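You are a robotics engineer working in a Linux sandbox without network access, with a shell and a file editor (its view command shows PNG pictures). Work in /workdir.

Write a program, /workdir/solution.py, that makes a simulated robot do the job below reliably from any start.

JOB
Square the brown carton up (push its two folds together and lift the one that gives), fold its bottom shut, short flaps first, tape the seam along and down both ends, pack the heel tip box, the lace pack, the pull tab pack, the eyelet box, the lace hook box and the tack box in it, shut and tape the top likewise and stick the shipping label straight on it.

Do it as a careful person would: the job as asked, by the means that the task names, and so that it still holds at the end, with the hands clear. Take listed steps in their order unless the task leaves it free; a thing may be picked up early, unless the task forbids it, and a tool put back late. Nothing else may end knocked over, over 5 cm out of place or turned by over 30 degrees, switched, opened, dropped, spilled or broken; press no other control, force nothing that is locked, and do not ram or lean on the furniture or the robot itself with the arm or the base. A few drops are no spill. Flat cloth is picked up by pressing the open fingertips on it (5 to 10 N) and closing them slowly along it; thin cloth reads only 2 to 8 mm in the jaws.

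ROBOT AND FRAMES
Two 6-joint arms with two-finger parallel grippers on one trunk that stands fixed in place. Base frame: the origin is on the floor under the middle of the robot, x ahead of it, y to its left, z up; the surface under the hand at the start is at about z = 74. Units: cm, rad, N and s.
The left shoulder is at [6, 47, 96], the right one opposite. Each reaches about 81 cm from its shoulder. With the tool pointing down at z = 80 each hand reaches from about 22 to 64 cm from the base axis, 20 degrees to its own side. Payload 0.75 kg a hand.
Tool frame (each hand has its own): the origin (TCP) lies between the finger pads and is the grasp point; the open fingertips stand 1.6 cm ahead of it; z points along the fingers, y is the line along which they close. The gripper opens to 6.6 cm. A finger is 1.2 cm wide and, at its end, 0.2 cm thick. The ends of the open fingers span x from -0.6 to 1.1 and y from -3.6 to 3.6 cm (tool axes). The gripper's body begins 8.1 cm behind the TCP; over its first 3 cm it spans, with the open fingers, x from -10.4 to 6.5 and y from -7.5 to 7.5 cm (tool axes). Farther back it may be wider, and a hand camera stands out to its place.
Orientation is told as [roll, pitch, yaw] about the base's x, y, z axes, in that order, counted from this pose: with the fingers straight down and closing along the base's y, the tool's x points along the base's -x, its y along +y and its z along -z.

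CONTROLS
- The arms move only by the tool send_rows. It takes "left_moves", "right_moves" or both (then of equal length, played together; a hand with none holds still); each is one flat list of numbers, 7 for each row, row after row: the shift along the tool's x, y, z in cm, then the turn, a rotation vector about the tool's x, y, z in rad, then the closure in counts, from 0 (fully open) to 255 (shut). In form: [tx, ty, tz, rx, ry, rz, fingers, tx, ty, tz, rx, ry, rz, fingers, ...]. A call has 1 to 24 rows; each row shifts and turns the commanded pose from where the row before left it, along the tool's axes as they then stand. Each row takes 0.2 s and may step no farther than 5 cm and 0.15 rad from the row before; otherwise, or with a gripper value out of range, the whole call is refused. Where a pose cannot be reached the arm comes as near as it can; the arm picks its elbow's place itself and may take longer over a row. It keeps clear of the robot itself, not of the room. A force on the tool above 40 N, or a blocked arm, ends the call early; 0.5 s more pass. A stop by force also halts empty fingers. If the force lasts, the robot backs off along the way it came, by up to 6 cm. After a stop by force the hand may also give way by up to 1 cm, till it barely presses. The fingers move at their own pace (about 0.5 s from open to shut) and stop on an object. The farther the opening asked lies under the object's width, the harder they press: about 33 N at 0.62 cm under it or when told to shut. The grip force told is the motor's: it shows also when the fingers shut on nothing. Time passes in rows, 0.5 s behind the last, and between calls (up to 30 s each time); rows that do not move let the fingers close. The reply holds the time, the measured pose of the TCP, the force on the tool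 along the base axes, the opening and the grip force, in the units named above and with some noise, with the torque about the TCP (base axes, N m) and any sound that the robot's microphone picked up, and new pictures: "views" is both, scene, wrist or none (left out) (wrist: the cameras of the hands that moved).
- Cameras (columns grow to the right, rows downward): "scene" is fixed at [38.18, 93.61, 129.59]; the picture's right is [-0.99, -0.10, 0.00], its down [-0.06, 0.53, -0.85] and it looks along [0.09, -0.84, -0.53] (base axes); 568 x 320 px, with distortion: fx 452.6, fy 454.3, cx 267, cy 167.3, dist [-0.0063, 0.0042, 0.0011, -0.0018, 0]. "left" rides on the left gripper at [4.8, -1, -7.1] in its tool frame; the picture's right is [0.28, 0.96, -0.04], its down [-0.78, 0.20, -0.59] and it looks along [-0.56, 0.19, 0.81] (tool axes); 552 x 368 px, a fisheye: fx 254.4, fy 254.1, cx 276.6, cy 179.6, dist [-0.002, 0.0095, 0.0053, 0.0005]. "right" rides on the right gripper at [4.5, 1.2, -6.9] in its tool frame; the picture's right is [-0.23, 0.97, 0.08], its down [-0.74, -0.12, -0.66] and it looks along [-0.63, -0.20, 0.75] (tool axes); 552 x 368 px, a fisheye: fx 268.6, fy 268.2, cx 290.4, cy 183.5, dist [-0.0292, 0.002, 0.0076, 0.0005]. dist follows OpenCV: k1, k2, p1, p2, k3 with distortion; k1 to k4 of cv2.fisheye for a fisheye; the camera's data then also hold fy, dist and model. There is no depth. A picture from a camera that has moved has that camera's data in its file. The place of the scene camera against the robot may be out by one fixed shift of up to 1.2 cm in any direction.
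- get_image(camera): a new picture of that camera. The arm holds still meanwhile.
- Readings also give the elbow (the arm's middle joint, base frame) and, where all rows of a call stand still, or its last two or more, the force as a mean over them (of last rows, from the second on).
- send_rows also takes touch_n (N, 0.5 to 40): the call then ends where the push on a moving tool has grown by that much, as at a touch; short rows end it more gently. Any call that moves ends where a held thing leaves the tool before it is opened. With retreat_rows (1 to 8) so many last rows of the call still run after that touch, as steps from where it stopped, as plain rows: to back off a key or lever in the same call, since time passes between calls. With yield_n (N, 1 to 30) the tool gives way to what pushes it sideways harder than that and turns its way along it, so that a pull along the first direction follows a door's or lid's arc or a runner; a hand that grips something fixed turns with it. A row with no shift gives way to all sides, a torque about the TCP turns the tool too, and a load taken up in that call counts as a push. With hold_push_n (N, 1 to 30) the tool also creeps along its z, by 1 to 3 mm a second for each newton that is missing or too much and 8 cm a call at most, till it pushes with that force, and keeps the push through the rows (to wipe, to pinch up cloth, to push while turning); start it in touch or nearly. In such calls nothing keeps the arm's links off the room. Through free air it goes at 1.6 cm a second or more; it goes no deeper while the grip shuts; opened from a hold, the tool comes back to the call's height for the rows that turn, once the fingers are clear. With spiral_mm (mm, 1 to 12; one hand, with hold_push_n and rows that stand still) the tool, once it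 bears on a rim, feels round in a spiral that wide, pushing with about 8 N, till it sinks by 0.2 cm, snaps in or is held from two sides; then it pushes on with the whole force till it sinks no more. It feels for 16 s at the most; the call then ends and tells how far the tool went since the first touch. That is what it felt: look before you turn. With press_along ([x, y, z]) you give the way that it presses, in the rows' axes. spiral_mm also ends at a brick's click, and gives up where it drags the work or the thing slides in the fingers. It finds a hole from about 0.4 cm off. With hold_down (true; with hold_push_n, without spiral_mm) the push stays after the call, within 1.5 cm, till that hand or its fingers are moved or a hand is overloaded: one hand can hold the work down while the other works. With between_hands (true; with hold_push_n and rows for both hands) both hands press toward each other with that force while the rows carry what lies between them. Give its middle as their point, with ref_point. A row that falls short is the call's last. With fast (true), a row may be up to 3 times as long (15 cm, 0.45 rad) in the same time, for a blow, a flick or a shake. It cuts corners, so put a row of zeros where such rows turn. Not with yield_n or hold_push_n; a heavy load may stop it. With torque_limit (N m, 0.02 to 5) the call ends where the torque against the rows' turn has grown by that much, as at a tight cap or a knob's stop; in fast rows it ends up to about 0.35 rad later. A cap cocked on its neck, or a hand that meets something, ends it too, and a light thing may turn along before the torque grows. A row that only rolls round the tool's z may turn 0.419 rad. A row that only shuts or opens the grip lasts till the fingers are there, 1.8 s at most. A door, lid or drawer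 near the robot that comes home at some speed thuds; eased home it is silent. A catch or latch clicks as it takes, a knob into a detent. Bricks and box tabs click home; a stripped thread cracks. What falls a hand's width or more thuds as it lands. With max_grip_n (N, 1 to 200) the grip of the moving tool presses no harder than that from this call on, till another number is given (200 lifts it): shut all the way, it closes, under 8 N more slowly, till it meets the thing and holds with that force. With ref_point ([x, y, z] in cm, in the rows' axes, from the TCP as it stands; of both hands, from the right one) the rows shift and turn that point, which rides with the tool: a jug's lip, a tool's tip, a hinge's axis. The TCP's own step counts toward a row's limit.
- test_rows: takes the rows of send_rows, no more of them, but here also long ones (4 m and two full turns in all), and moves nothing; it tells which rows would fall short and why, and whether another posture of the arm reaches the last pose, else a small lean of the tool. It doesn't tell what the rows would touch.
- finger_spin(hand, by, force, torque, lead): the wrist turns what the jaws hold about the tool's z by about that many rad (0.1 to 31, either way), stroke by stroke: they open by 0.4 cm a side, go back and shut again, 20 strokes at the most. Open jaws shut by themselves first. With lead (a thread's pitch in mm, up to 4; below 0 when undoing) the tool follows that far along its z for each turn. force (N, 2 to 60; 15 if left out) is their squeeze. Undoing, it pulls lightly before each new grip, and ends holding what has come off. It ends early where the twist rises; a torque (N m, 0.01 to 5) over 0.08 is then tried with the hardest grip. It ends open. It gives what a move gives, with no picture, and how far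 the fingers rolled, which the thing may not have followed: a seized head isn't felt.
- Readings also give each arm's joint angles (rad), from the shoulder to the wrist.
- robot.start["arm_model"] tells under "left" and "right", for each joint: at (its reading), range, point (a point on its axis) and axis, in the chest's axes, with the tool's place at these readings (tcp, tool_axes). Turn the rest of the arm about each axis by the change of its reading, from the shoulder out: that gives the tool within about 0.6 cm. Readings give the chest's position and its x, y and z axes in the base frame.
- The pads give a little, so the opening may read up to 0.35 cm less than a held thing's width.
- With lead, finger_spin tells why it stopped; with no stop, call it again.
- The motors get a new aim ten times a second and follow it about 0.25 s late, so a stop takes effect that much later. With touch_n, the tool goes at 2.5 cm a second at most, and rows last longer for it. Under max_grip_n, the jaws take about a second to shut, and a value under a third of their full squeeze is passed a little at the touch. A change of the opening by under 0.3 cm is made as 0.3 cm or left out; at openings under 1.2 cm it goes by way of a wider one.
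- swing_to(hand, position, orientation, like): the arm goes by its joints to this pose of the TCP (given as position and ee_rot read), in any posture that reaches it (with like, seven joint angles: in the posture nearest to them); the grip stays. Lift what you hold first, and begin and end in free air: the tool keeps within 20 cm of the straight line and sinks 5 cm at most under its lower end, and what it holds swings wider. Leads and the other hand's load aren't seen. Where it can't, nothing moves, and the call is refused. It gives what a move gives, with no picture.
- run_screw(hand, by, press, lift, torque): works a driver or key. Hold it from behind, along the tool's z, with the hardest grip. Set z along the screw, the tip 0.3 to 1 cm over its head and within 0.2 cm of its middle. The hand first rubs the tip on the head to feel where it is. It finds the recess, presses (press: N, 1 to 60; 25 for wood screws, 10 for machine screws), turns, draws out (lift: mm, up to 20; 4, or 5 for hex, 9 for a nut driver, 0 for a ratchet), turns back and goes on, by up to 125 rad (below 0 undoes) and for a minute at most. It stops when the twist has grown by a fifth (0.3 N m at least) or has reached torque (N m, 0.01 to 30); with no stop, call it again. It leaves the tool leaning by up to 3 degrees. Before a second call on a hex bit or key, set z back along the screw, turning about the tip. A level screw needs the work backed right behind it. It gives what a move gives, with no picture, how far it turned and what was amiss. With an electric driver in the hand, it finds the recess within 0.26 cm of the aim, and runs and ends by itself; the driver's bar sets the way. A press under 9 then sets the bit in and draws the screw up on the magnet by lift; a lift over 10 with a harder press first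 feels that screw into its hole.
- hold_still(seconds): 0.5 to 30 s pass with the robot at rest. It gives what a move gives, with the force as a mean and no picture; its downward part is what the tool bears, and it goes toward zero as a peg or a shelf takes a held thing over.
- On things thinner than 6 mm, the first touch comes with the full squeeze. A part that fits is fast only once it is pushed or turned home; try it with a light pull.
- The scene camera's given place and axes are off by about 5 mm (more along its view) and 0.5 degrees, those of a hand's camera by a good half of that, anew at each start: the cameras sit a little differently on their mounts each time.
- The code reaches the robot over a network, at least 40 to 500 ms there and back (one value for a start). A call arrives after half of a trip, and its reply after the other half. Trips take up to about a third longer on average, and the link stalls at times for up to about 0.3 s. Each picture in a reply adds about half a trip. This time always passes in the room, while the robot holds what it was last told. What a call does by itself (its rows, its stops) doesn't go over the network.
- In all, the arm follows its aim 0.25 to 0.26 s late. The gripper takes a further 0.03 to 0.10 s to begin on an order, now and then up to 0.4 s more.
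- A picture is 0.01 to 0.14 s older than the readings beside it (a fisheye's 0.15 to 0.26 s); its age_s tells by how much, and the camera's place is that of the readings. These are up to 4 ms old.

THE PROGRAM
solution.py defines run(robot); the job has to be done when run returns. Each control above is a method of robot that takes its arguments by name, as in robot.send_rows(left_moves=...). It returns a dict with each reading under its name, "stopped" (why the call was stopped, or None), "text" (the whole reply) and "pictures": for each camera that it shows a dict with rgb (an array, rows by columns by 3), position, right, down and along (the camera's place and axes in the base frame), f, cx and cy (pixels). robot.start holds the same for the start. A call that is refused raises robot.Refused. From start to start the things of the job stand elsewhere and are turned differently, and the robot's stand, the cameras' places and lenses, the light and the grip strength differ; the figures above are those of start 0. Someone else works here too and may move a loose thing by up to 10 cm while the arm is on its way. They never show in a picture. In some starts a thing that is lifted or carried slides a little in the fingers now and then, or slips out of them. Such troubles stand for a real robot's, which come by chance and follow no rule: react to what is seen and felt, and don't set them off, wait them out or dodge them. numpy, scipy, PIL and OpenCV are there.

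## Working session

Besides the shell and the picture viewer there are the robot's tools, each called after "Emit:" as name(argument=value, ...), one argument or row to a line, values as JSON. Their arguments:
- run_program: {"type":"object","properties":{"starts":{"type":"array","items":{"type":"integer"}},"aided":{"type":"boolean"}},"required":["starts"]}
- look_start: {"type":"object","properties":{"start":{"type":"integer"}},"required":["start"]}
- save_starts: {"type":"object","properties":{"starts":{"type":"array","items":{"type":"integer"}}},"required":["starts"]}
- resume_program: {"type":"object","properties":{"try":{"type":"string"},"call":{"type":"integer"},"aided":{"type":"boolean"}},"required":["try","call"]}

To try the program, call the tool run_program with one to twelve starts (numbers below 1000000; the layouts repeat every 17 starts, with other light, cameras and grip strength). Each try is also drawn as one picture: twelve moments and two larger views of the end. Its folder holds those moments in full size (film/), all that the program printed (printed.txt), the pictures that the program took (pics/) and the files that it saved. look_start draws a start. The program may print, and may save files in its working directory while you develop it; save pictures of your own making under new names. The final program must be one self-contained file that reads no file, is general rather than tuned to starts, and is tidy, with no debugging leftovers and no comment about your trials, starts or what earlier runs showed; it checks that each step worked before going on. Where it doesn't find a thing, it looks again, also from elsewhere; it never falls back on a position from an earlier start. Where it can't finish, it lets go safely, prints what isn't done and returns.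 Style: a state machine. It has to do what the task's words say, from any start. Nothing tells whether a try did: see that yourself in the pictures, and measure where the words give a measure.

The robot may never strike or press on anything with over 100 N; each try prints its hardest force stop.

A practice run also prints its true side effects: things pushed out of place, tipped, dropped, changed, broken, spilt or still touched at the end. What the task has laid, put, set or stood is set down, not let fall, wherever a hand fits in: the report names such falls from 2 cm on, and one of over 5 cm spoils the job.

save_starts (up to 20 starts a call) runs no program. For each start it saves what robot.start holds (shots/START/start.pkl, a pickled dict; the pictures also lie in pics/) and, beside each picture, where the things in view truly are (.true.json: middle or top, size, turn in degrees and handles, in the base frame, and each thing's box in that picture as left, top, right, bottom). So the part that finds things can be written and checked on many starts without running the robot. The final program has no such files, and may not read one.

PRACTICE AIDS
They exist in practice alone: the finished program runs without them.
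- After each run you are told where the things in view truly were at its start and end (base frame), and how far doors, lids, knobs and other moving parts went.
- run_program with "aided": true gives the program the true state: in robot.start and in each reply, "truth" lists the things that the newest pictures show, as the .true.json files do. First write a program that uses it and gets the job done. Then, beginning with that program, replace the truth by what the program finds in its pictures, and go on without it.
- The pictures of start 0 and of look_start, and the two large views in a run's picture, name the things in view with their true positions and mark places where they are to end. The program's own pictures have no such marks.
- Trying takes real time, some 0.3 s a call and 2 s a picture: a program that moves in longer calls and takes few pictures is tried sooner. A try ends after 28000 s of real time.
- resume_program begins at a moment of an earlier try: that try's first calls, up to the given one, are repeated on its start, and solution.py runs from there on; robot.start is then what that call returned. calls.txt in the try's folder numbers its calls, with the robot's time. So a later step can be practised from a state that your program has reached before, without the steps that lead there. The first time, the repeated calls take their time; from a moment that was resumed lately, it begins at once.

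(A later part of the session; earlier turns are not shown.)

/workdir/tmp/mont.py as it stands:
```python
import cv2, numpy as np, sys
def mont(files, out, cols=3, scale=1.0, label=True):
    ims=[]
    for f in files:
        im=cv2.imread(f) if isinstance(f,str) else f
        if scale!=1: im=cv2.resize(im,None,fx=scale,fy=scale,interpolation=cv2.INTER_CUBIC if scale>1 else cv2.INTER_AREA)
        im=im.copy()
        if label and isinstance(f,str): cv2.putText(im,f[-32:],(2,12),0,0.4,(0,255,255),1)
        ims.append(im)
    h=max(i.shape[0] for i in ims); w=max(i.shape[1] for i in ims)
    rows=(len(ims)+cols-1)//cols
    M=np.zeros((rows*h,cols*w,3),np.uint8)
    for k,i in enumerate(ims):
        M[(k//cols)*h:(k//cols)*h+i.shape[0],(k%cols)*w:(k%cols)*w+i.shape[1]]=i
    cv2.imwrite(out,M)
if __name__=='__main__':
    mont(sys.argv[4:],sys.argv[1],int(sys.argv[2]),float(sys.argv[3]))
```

View /workdir/tmp/a.png

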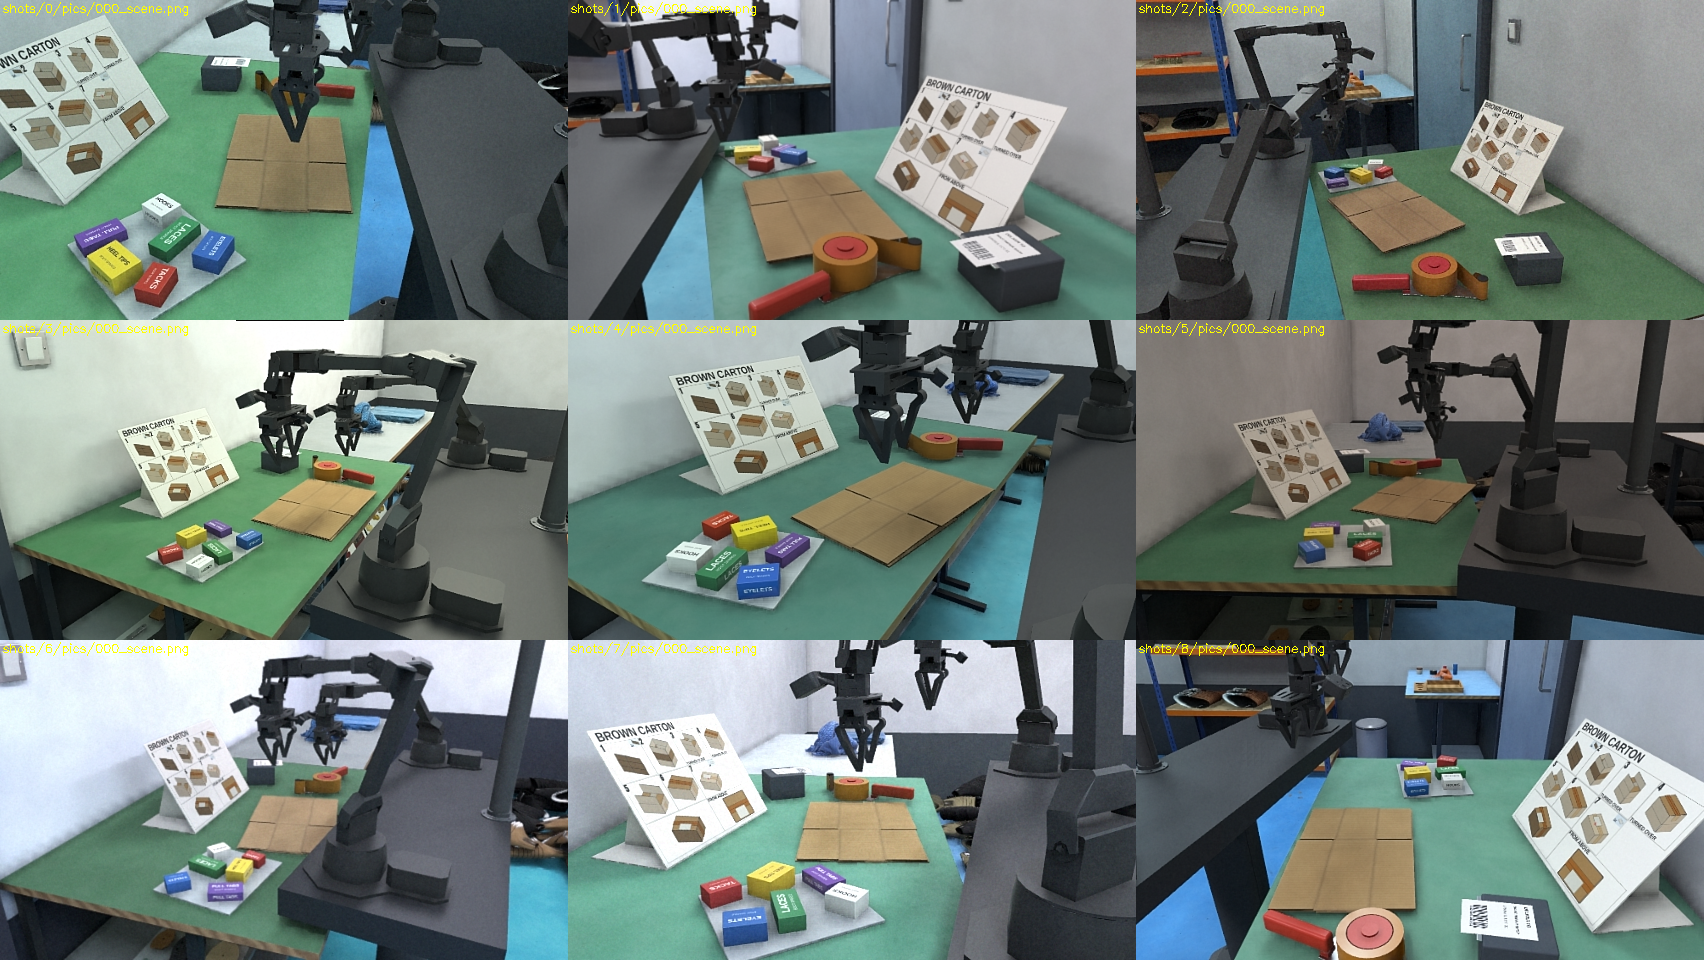

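View /workdir/tmp/b.png

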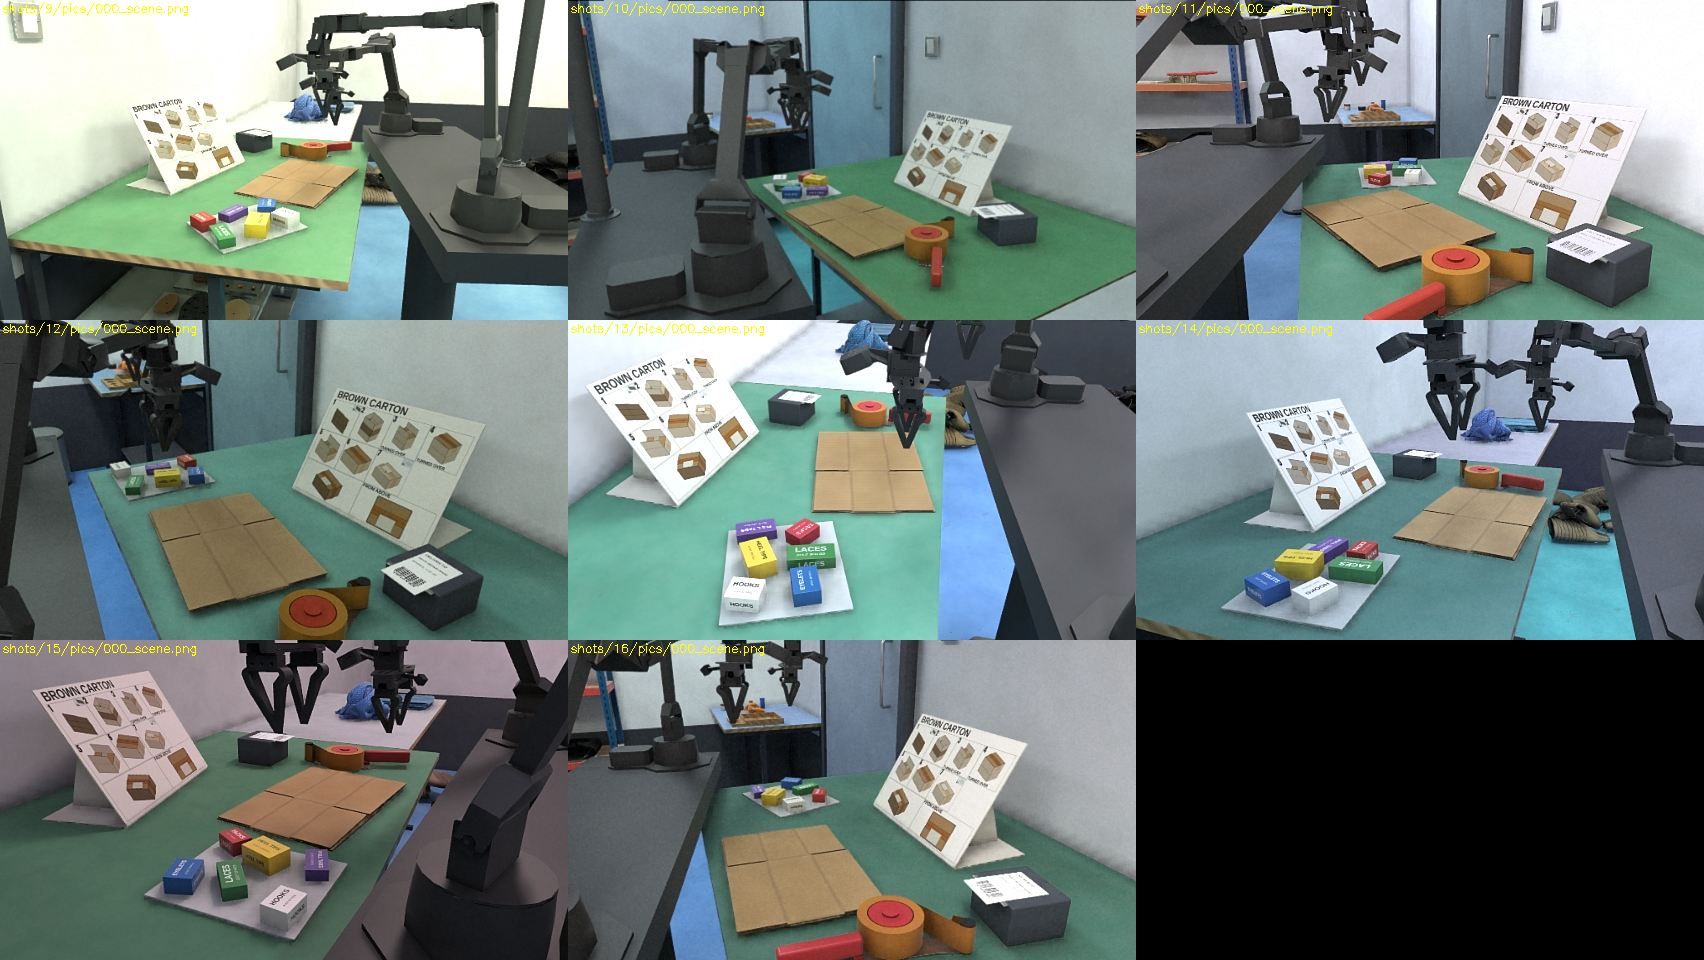

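View /workdir/tmp/c.png

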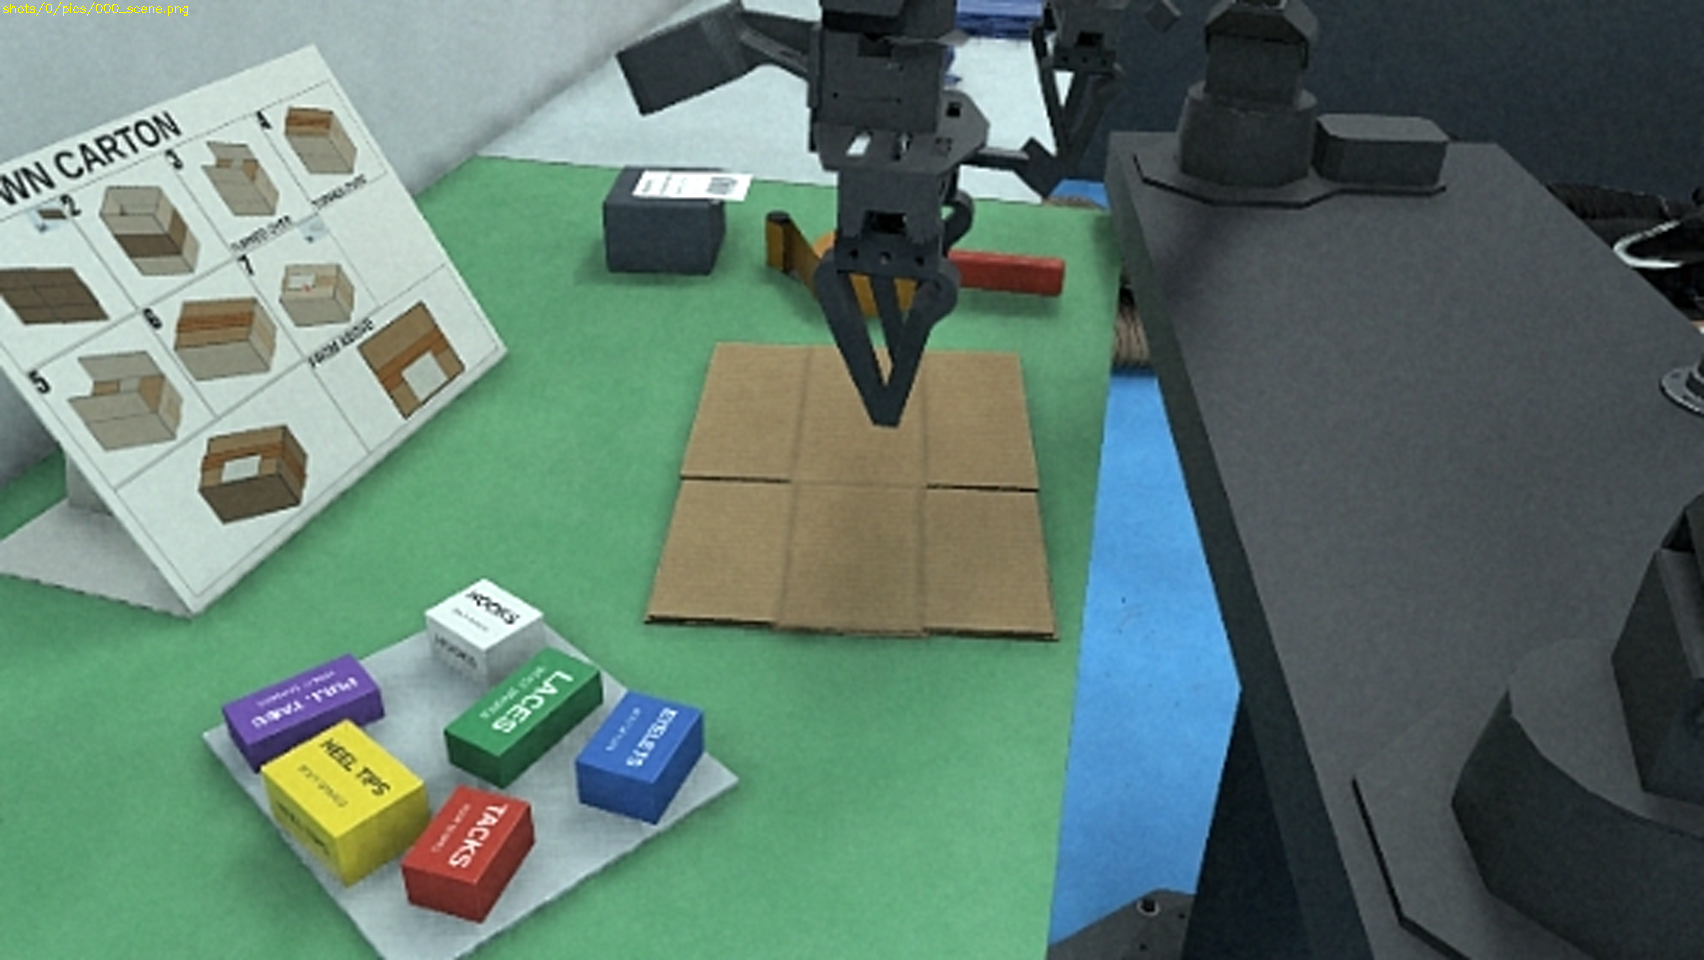

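View /workdir/tmp/d.png

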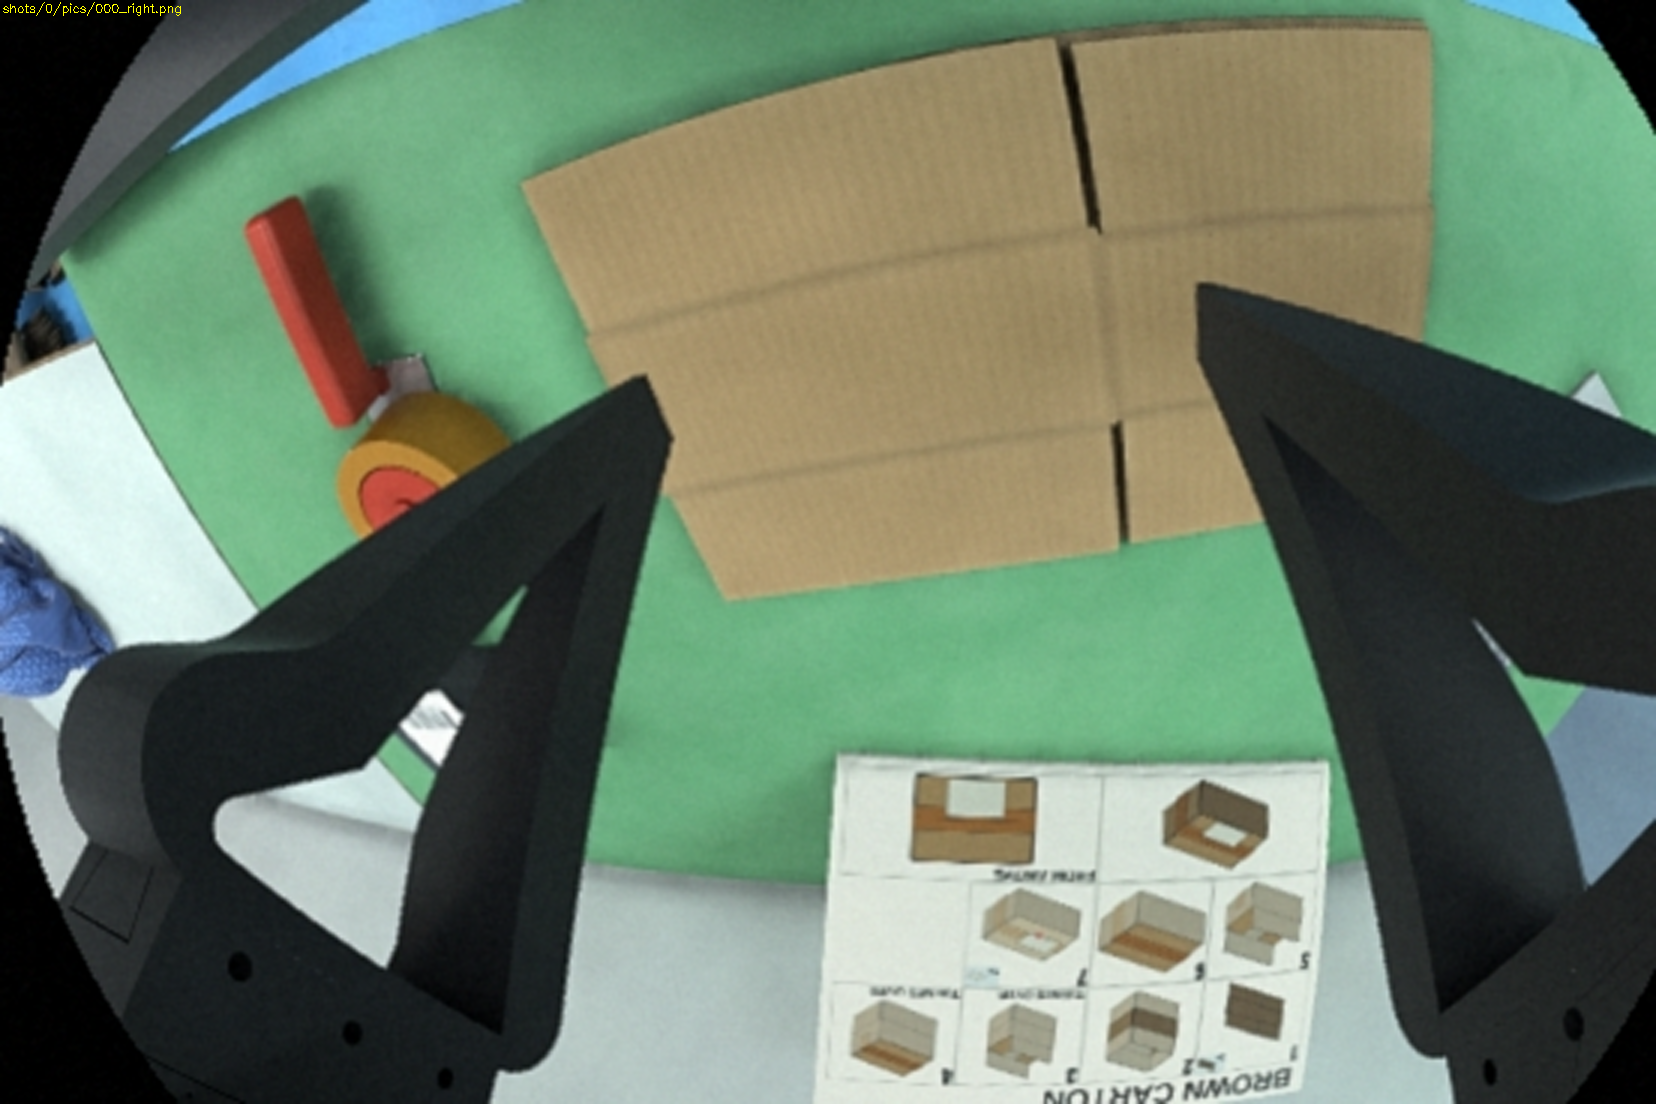

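```bash
cd /workdir; cat > tmp/tt.py <<'E'
import json,pickle
for s in range(17):
    T={}
    for c in ['scene','right','left']:
        for t in json.load(open(f'shots/{s}/pics/000_{c}.true.json'))['things']: T[t['name']]=t
    st=pickle.load(open(f'shots/{s}/start.pkl','rb'))
    c=T['brown carton']; 
    print(s,'carton',c['centre'],c['size'],c['yaw'],'in',T['brown carton inside']['size'],'bw',T['brown carton back wall']['pivot'],T['brown carton back wall']['now'],'lw',T['brown carton left wall']['pivot'], 'lab',T['shipping label']['centre'],T['shipping label']['size'],T['shipping label']['yaw'])
    print('     hands',st['left_position'],st['right_position'],'cam',st['pictures']['scene']['position'], [ (k,p['model'],p['f'],p['rgb'].shape[:2]) for k,p in st['pictures'].items()])
    print('     ',[(n[:4],t['centre'][:2],t['size'],t['yaw']) for n,t in T.items() if n.endswith('box') or n.endswith('pack')])
    print('     ',[n for n in T if not (n.startswith('brown') or n.endswith('box') or n.endswith('pack') or 'label' in n)])
E
python3 tmp/tt.py
python3 tmp/mont.py tmp/a.png 3 1 shots/{0,1,2,3,4,5,6,7,8}/pics/000_right.png
python3 - <<'E'
import cv2,sys
sys.path.insert(0,'/workdir/tmp')
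from mont import mont
c=lambda s,x0,y0,x1,y1,k: cv2.resize(cv2.imread(f'/workdir/shots/{s}/pics/000_scene.png')[y0:y1,x0:x1],None,fx=k,fy=k,interpolation=cv2.INTER_CUBIC)
mont([c(1,170,210,510,320,5),c(11,228,210,568,320,5),c(2,200,220,440,310,7)],'/workdir/tmp/b.png',1)
E
```

```text
0 carton [41.6, 9.6, 74.2] [24.0, 10.1, 0.4] -88.0 in [22.8, 15.8] bw [42.5, -19.4, 75.0] 178.0 lw [41.7, 4.6, 75.0] lab [62.0, -42.8, 81.6] [7.6, 11.4, 0.0] -89.0
     hands [38.7, 40.3, 103.4] [28.94, -1.6, 101.03] cam [ 38.18  93.61 129.59] [('scene', 'radial', 452.6, (320, 568)), ('right', 'fisheye', 268.6, (368, 552)), ('left', 'fisheye', 254.4, (368, 552))]
      [('heel', [66.9, 41.7], [7.4, 5.3, 3.7], 143.0), ('lace', [59.4, 33.4], [8.9, 4.2, 2.6], 64.0), ('pull', [72.6, 34.2], [7.9, 4.2, 2.3], 44.0), ('eyel', [52.0, 36.4], [6.4, 4.8, 3.2], 74.0), ('lace', [63.9, 26.4], [5.8, 4.8, 3.2], 145.0), ('tack', [59.4, 44.3], [5.8, 4.2, 3.0], 78.0)]
      []
1 carton [43.6, 16.3, 74.9] [24.0, 10.1, 0.4] -77.0 in [22.8, 15.8] bw [50.0, -11.9, 75.7] 178.0 lw [44.7, 11.5, 75.8] lab [73.0, -24.3, 82.3] [7.6, 11.4, 0.0] -78.0
     hands [32.12, 45.74, 102.57] [28.92, 1.63, 95.78] cam [ 42.38 -84.42 119.04] [('scene', 'radial', 439.3, (320, 568)), ('right', 'fisheye', 290.4, (368, 552)), ('left', 'fisheye', 273.2, (368, 552))]
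      [('heel', [27.8, 41.4], [7.6, 5.4, 3.8], 5.0), ('lace', [24.3, 47.4], [8.3, 3.9, 2.4], 6.0), ('pull', [37.9, 46.7], [7.3, 3.9, 2.1], 49.0), ('eyel', [41.0, 39.3], [6.5, 4.9, 3.2], 146.0), ('lace', [33.0, 53.5], [5.9, 4.9, 3.2], -70.0), ('tack', [32.1, 34.1], [5.9, 4.3, 3.0], 155.0)]
      ['spares board']
2 carton [41.2, 12.5, 74.2] [24.0, 10.1, 0.4] -68.0 in [22.8, 15.8] bw [52.1, -14.4, 75.0] 178.0 lw [43.1, 7.9, 75.0] lab [71.9, -32.7, 81.6] [7.6, 11.4, 0.0] -95.0
     hands [32.21, 35.53, 108.2] [28.7, 3.7, 97.65] cam [  32.08 -120.57  139.55] [('scene', 'radial', 448.2, (320, 568)), ('right', 'fisheye', 285.4, (368, 552)), ('left', 'fisheye', 287.3, (368, 552))]
      [('heel', [36.2, 32.2], [7.2, 5.1, 3.6], -55.0), ('lace', [32.8, 41.7], [8.2, 3.8, 2.4], -18.0), ('pull', [27.6, 29.2], [7.2, 3.8, 2.1], 12.0), ('eyel', [26.4, 37.2], [6.2, 4.6, 3.1], 135.0), ('lace', [42.3, 42.5], [5.6, 4.6, 3.1], 169.0), ('tack', [44.7, 34.8], [5.6, 4.1, 2.9], 39.0)]
      []
3 carton [44.0, 9.2, 74.8] [24.0, 10.1, 0.4] -90.0 in [22.8, 15.8] bw [43.9, -19.8, 75.6] 178.0 lw [44.0, 4.2, 75.6] lab [72.4, -27.5, 82.1] [7.6, 11.4, 0.0] -101.0
     hands [33.83, 41.68, 105.48] [35.32, -1.85, 95.43] cam [-12.14 120.71 133.24] [('scene', 'radial', 430.7, (320, 568)), ('right', 'fisheye', 282.8, (368, 552)), ('left', 'fisheye', 279.5, (368, 552))]
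      [('heel', [63.6, 41.4], [6.8, 4.9, 3.4], 78.0), ('lace', [52.8, 44.0], [8.9, 4.2, 2.6], -23.0), ('pull', [61.2, 32.9], [7.8, 4.2, 2.3], -13.0), ('eyel', [49.2, 34.3], [5.9, 4.4, 2.9], -102.0), ('lace', [52.1, 51.6], [5.4, 4.4, 2.9], -94.0), ('tack', [62.6, 50.8], [5.4, 3.9, 2.7], 62.0)]
      []
4 carton [50.0, 11.5, 74.9] [24.0, 10.1, 0.4] -107.0 in [22.8, 15.8] bw [41.3, -16.2, 75.7] 178.0 lw [48.5, 6.7, 75.7] lab [66.8, -41.2, 82.2] [7.6, 11.4, 0.0] -96.0
     hands [36.05, 38.31, 102.69] [34.9, -5.28, 95.8] cam [ 18.24  87.24 120.74] [('scene', 'radial', 439.3, (320, 568)), ('right', 'fisheye', 279.8, (368, 552)), ('left', 'fisheye', 273.6, (368, 552))]
      [('heel', [66.9, 30.1], [7.4, 5.3, 3.7], 53.0), ('lace', [65.6, 40.6], [8.8, 4.1, 2.6], -86.0), ('pull', [58.7, 31.2], [7.8, 4.1, 2.3], 83.0), ('eyel', [57.4, 41.4], [6.4, 4.8, 3.2], -148.0), ('lace', [72.4, 41.0], [5.8, 4.8, 3.2], 9.0), ('tack', [75.5, 29.6], [5.8, 4.3, 3.0], 78.0)]
      []
5 carton [42.7, 4.2, 74.4] [24.0, 10.1, 0.4] -98.0 in [22.8, 15.8] bw [38.6, -24.5, 75.2] 178.0 lw [42.0, -0.8, 75.2] lab [76.8, -35.9, 81.7] [7.6, 11.4, 0.0] -56.0
     hands [32.37, 26.55, 107.35] [35.26, -1.64, 95.23] cam [  6.51 130.32 117.56] [('scene', 'radial', 448.2, (320, 568)), ('right', 'fisheye', 270.0, (368, 552)), ('left', 'fisheye', 273.8, (368, 552))]
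      [('heel', [54.4, 40.7], [6.8, 4.9, 3.4], 25.0), ('lace', [43.9, 37.4], [8.3, 3.9, 2.4], -160.0), ('pull', [56.5, 32.9], [7.3, 3.9, 2.1], 22.0), ('eyel', [52.6, 47.8], [5.8, 4.4, 2.9], 138.0), ('lace', [44.2, 29.9], [5.3, 4.4, 2.9], -51.0), ('tack', [41.1, 43.4], [5.3, 3.9, 2.7], -111.0)]
      []
6 carton [34.5, 18.2, 73.8] [24.0, 10.1, 0.4] -72.0 in [22.8, 15.8] bw [43.3, -9.4, 74.6] 178.0 lw [36.0, 13.4, 74.6] lab [64.0, -24.4, 81.2] [7.6, 11.4, 0.0] -61.0
     hands [29.72, 36.66, 103.54] [28.76, 2.49, 94.55] cam [-17.17 129.64 132.52] [('scene', 'radial', 448.2, (320, 568)), ('right', 'fisheye', 269.9, (368, 552)), ('left', 'fisheye', 280.2, (368, 552))]
      [('heel', [35.0, 46.7], [6.6, 4.7, 3.3], -81.0), ('lace', [43.7, 48.0], [9.2, 4.3, 2.7], -6.0), ('pull', [33.4, 55.6], [8.1, 4.3, 2.4], -150.0), ('eyel', [45.6, 57.7], [5.6, 4.2, 2.8], 49.0), ('lace', [45.3, 40.2], [5.2, 4.2, 2.8], 60.0), ('tack', [35.0, 39.5], [5.2, 3.8, 2.6], -3.0)]
      []Traceback (most recent call last):
  File "/workdir/tmp/tt.py", line 8, in <module>
    print(s,'carton',c['centre'],c['size'],c['yaw'],'in',T['brown carton inside']['size'],'bw',T['brown carton back wall']['pivot'],T['brown carton back wall']['now'],'lw',T['brown carton left wall']['pivot'], 'lab',T['shipping label']['centre'],T['shipping label']['size'],T['shipping label']['yaw'])
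                                                                                               ~^^^^^^^^^^^^^^^^^^^^^^^^^^
KeyError: 'brown carton back wall'
```

View /workdir/tmp/a.png

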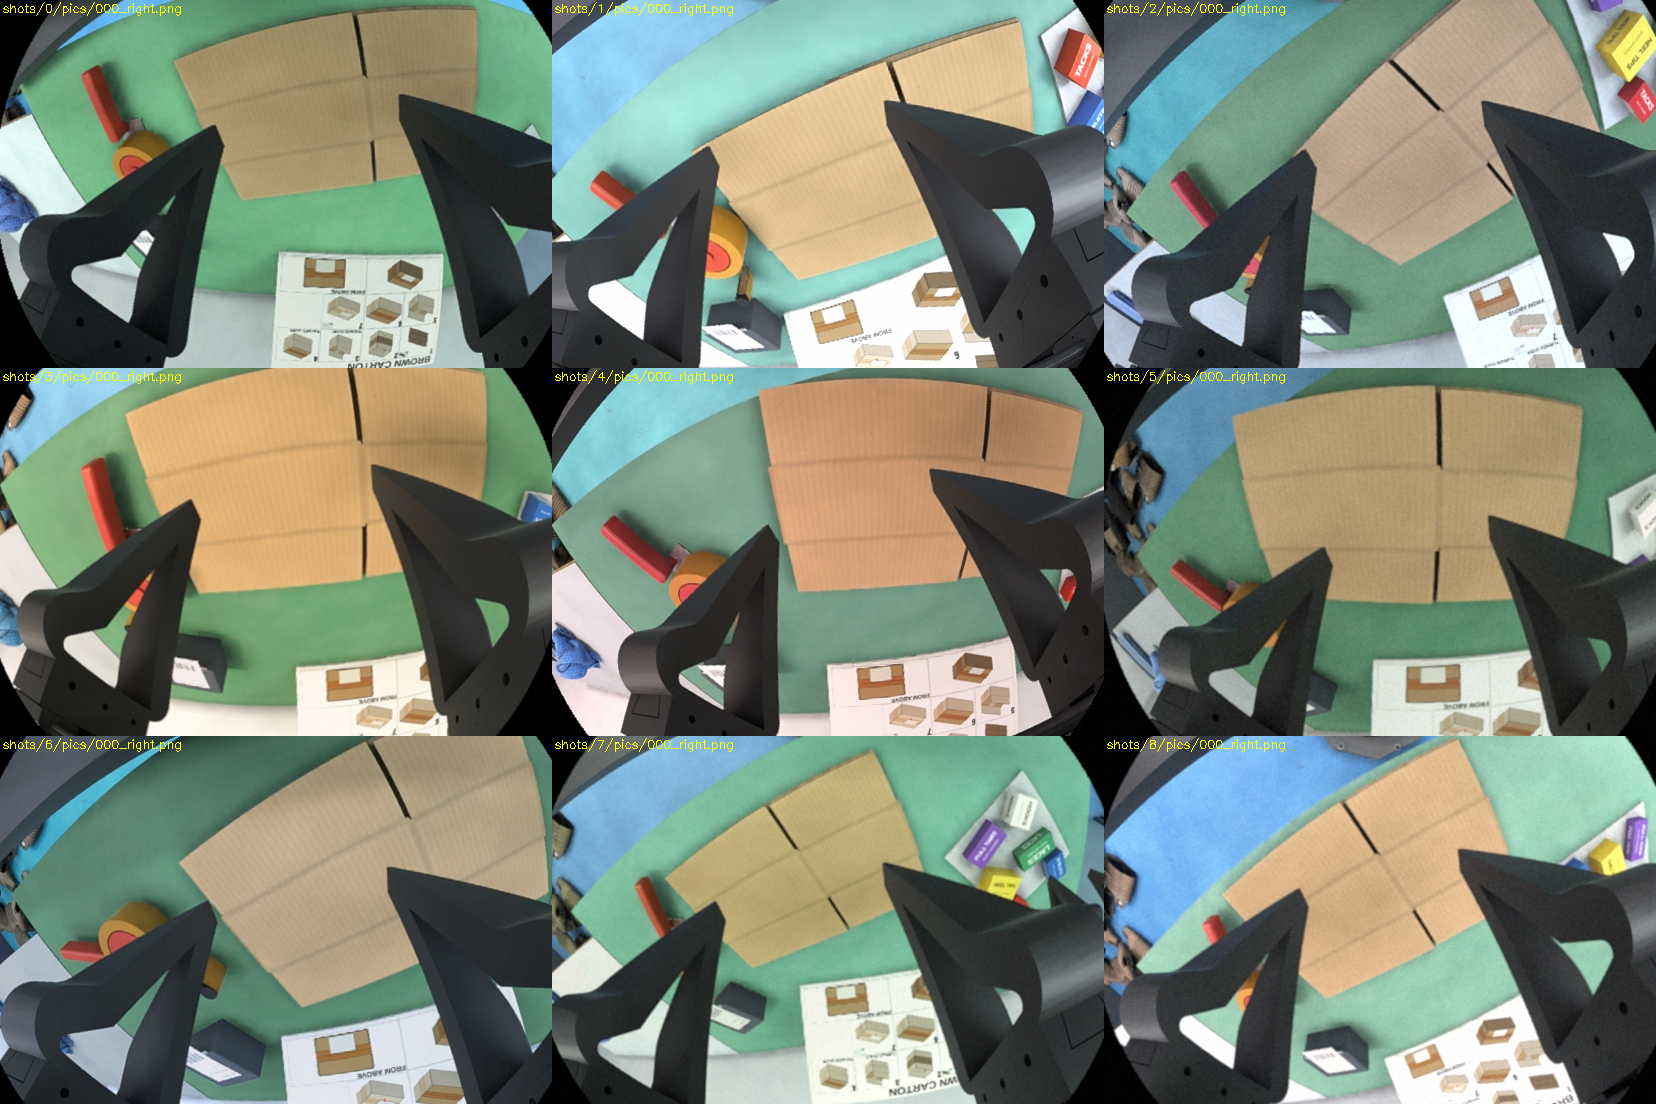

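View /workdir/tmp/b.png

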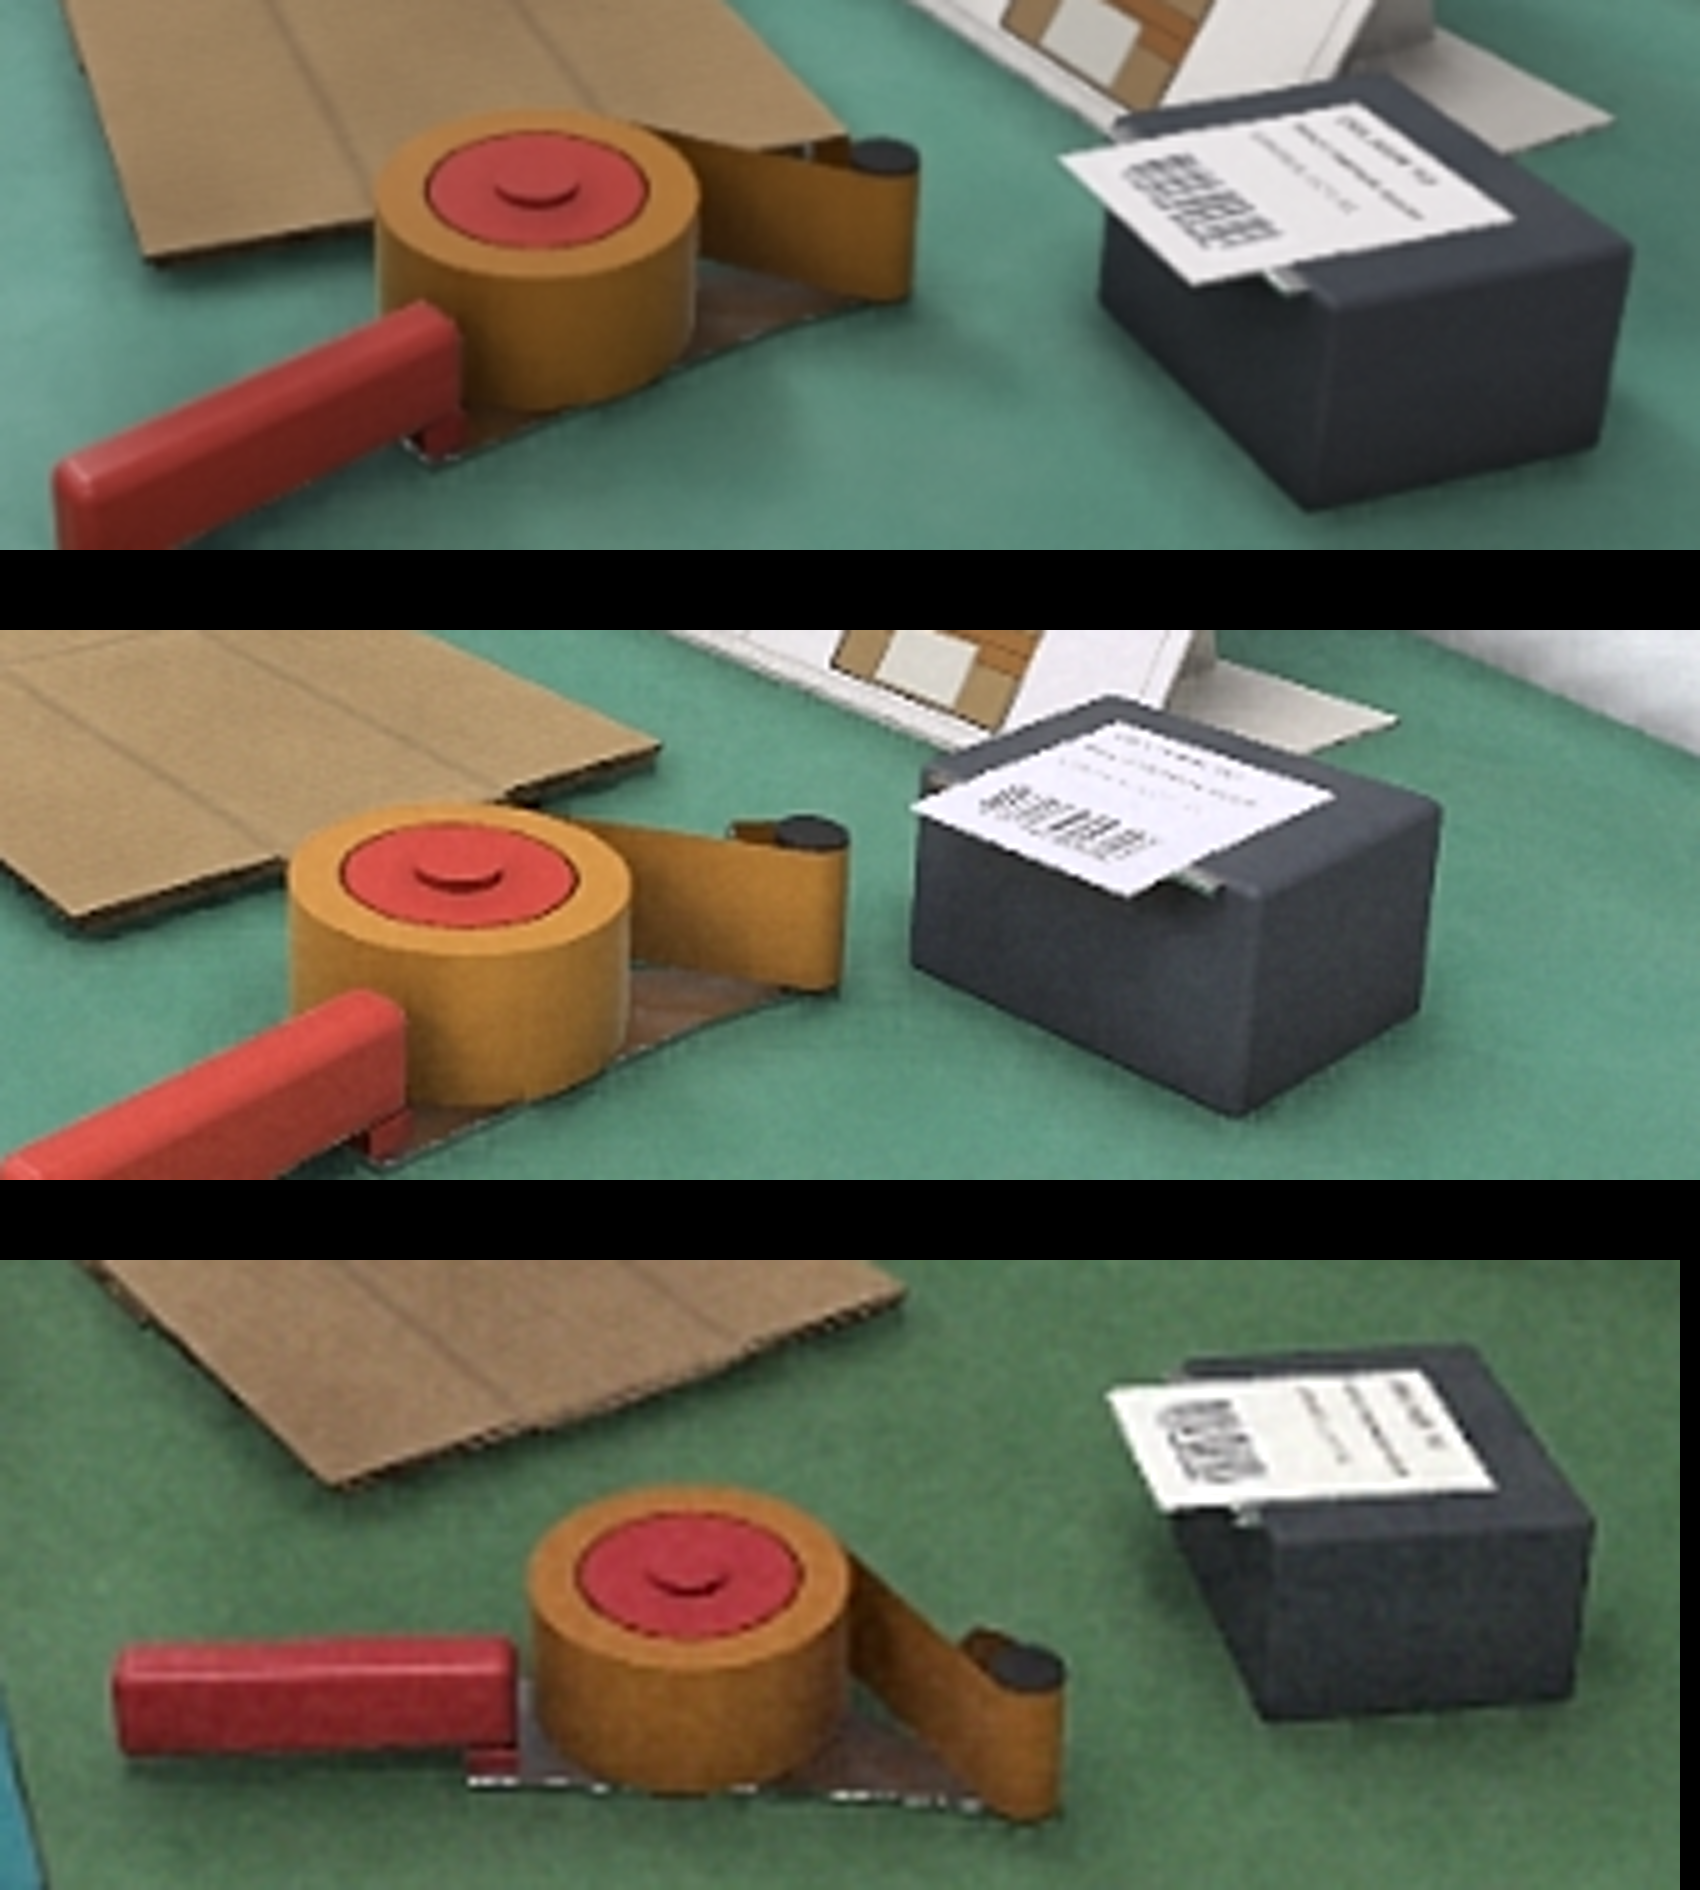

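```bash
cd /workdir; cat > tmp/tt.py <<'E'
import json,pickle,numpy as np
for s in range(17):
    T={}
    for c in ['scene','right','left']:
        for t in json.load(open(f'shots/{s}/pics/000_{c}.true.json'))['things']: T[t['name']]=t
    st=pickle.load(open(f'shots/{s}/start.pkl','rb'))
    c=T['brown carton']; 
    it=np.array([t['centre'][:2] for n,t in T.items() if n.endswith('box') or n.endswith('pack')])
    print(s,c['centre'],c['size'],c['yaw'],'in',T['brown carton inside']['size'],[(n[13:],t['pivot'],t['now']) for n,t in T.items() if n.endswith('wall')], 'lab',T['shipping label']['centre'],T['shipping label']['yaw'],'items',it.min(0),it.max(0))
    if s in (7,):
        for n,t in T.items():
            if n.startswith('brown'): print('    ',{k:v for k,v in t.items() if k!='box'})
E
python3 tmp/tt.py
python3 tmp/mont.py tmp/a.png 3 1 shots/{9,10,11,12,13,14,15,16}/pics/000_right.png
```

```text
0 [41.6, 9.6, 74.2] [24.0, 10.1, 0.4] -88.0 in [22.8, 15.8] [('back wall', [42.5, -19.4, 75.0], 178.0), ('left wall', [41.7, 4.6, 75.0], 2.0)] lab [62.0, -42.8, 81.6] -89.0 items [52.  26.4] [72.6 44.3]
1 [43.6, 16.3, 74.9] [24.0, 10.1, 0.4] -77.0 in [22.8, 15.8] [('back wall', [50.0, -11.9, 75.7], 178.0), ('left wall', [44.7, 11.5, 75.8], 2.0)] lab [73.0, -24.3, 82.3] -78.0 items [24.3 34.1] [41.  53.5]
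2 [41.2, 12.5, 74.2] [24.0, 10.1, 0.4] -68.0 in [22.8, 15.8] [('left wall', [43.1, 7.9, 75.0], 2.0), ('back wall', [52.1, -14.4, 75.0], 178.0), ('right wall', [45.7, 1.4, 74.4], 2.0)] lab [71.9, -32.7, 81.6] -95.0 items [26.4 29.2] [44.7 42.5]
3 [44.0, 9.2, 74.8] [24.0, 10.1, 0.4] -90.0 in [22.8, 15.8] [('back wall', [43.9, -19.8, 75.6], 178.0), ('left wall', [44.0, 4.2, 75.6], 2.0)] lab [72.4, -27.5, 82.1] -101.0 items [49.2 32.9] [63.6 51.6]
4 [50.0, 11.5, 74.9] [24.0, 10.1, 0.4] -107.0 in [22.8, 15.8] [('back wall', [41.3, -16.2, 75.7], 178.0), ('left wall', [48.5, 6.7, 75.7], 2.0)] lab [66.8, -41.2, 82.2] -96.0 items [57.4 29.6] [75.5 41.4]
5 [42.7, 4.2, 74.4] [24.0, 10.1, 0.4] -98.0 in [22.8, 15.8] [('back wall', [38.6, -24.5, 75.2], 178.0), ('left wall', [42.0, -0.8, 75.2], 2.0)] lab [76.8, -35.9, 81.7] -56.0 items [41.1 29.9] [56.5 47.8]
6 [34.5, 18.2, 73.8] [24.0, 10.1, 0.4] -72.0 in [22.8, 15.8] [('back wall', [43.3, -9.4, 74.6], 178.0), ('left wall', [36.0, 13.4, 74.6], 2.0)] lab [64.0, -24.4, 81.2] -61.0 items [33.4 39.5] [45.6 57.7]
7 [42.8, -1.3, 73.6] [24.0, 10.1, 0.4] -71.0 in [22.8, 15.8] [('left wall', [44.4, -6.0, 74.4], 2.0)] lab [76.2, -35.3, 80.9] -49.0 items [35.5 23.4] [56.1 41.9]
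     {'name': 'brown carton', 'centre': [42.8, -1.3, 73.6], 'size': [24.0, 10.1, 0.4], 'yaw': -71.0, 'tilt': 0, 'foot_top_z': [73.4, 73.7]}
     {'name': 'brown carton inside', 'top': [38.6, -2.8, 82.2], 'size': [22.8, 15.8], 'yaw': -71.0}
     {'name': 'brown carton left wall', 'centre': [41.7, 2.0, 74.3], 'moves': 'turns', 'axis': [-0.95, -0.33, 0.0], 'pivot': [44.4, -6.0, 74.4], 'now': 2.0, 'shut_open': [90.0, 0.0]}
     {'name': 'brown carton left bottom flap', 'centre': [33.2, -0.9, 74.3], 'handles': [[30.8, -4.6, 74.4]], 'moves': 'turns', 'axis': [0.32, -0.95, 0.03], 'pivot': [37.3, 0.5, 74.3], 'now': 0.0, 'shut_open': [90.0, 0.0]}
     {'name': 'brown carton left top flap', 'centre': [50.2, 4.9, 74.3], 'handles': [[53.5, 6.1, 74.3]], 'moves': 'turns', 'axis': [-0.32, 0.95, -0.03], 'pivot': [46.1, 3.5, 74.3], 'now': 0.0, 'shut_open': [90.0, 0.0]}
     {'name': 'brown carton front bottom flap', 'centre': [33.9, -4.4, 73.6], 'handles': [[29.4, -1.8, 73.6]], 'moves': 'turns', 'axis': [-0.33, 0.95, 0.0], 'pivot': [38.0, -3.0, 73.6], 'now': 0.0, 'shut_open': [90.0, 0.0]}
     {'name': 'brown carton front top flap', 'centre': [51.7, 1.7, 73.6], 'handles': [[55.0, 2.9, 73.6]], 'moves': 'turns', 'axis': [0.33, -0.95, 0.0], 'pivot': [47.6, 0.3, 73.6], 'now': 0.0, 'shut_open': [90.0, 0.0]}
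     {'name': 'brown carton back bottom flap', 'centre': [39.5, -20.4, 74.6], 'handles': [[37.4, -25.2, 74.6]], 'moves': 'turns', 'axis': [0.33, -0.95, 0.0], 'pivot': [43.5, -19.0, 74.6], 'now': 0.0, 'shut_open': [90.0, 0.0]}
8 [43.1, -5.7, 74.8] [24.0, 10.1, 0.4] -76.0 in [22.8, 15.8] [('left wall', [44.3, -10.5, 75.6], 2.0), ('back wall', [50.0, -33.8, 75.5], 178.0)] lab [77.7, -36.2, 82.1] -86.0 items [48.  19.5] [62.3 41.5]Traceback (most recent call last):
  File "/workdir/tmp/tt.py", line 7, in <module>
    c=T['brown carton'];
      ~^^^^^^^^^^^^^^^^
KeyError: 'brown carton'
```

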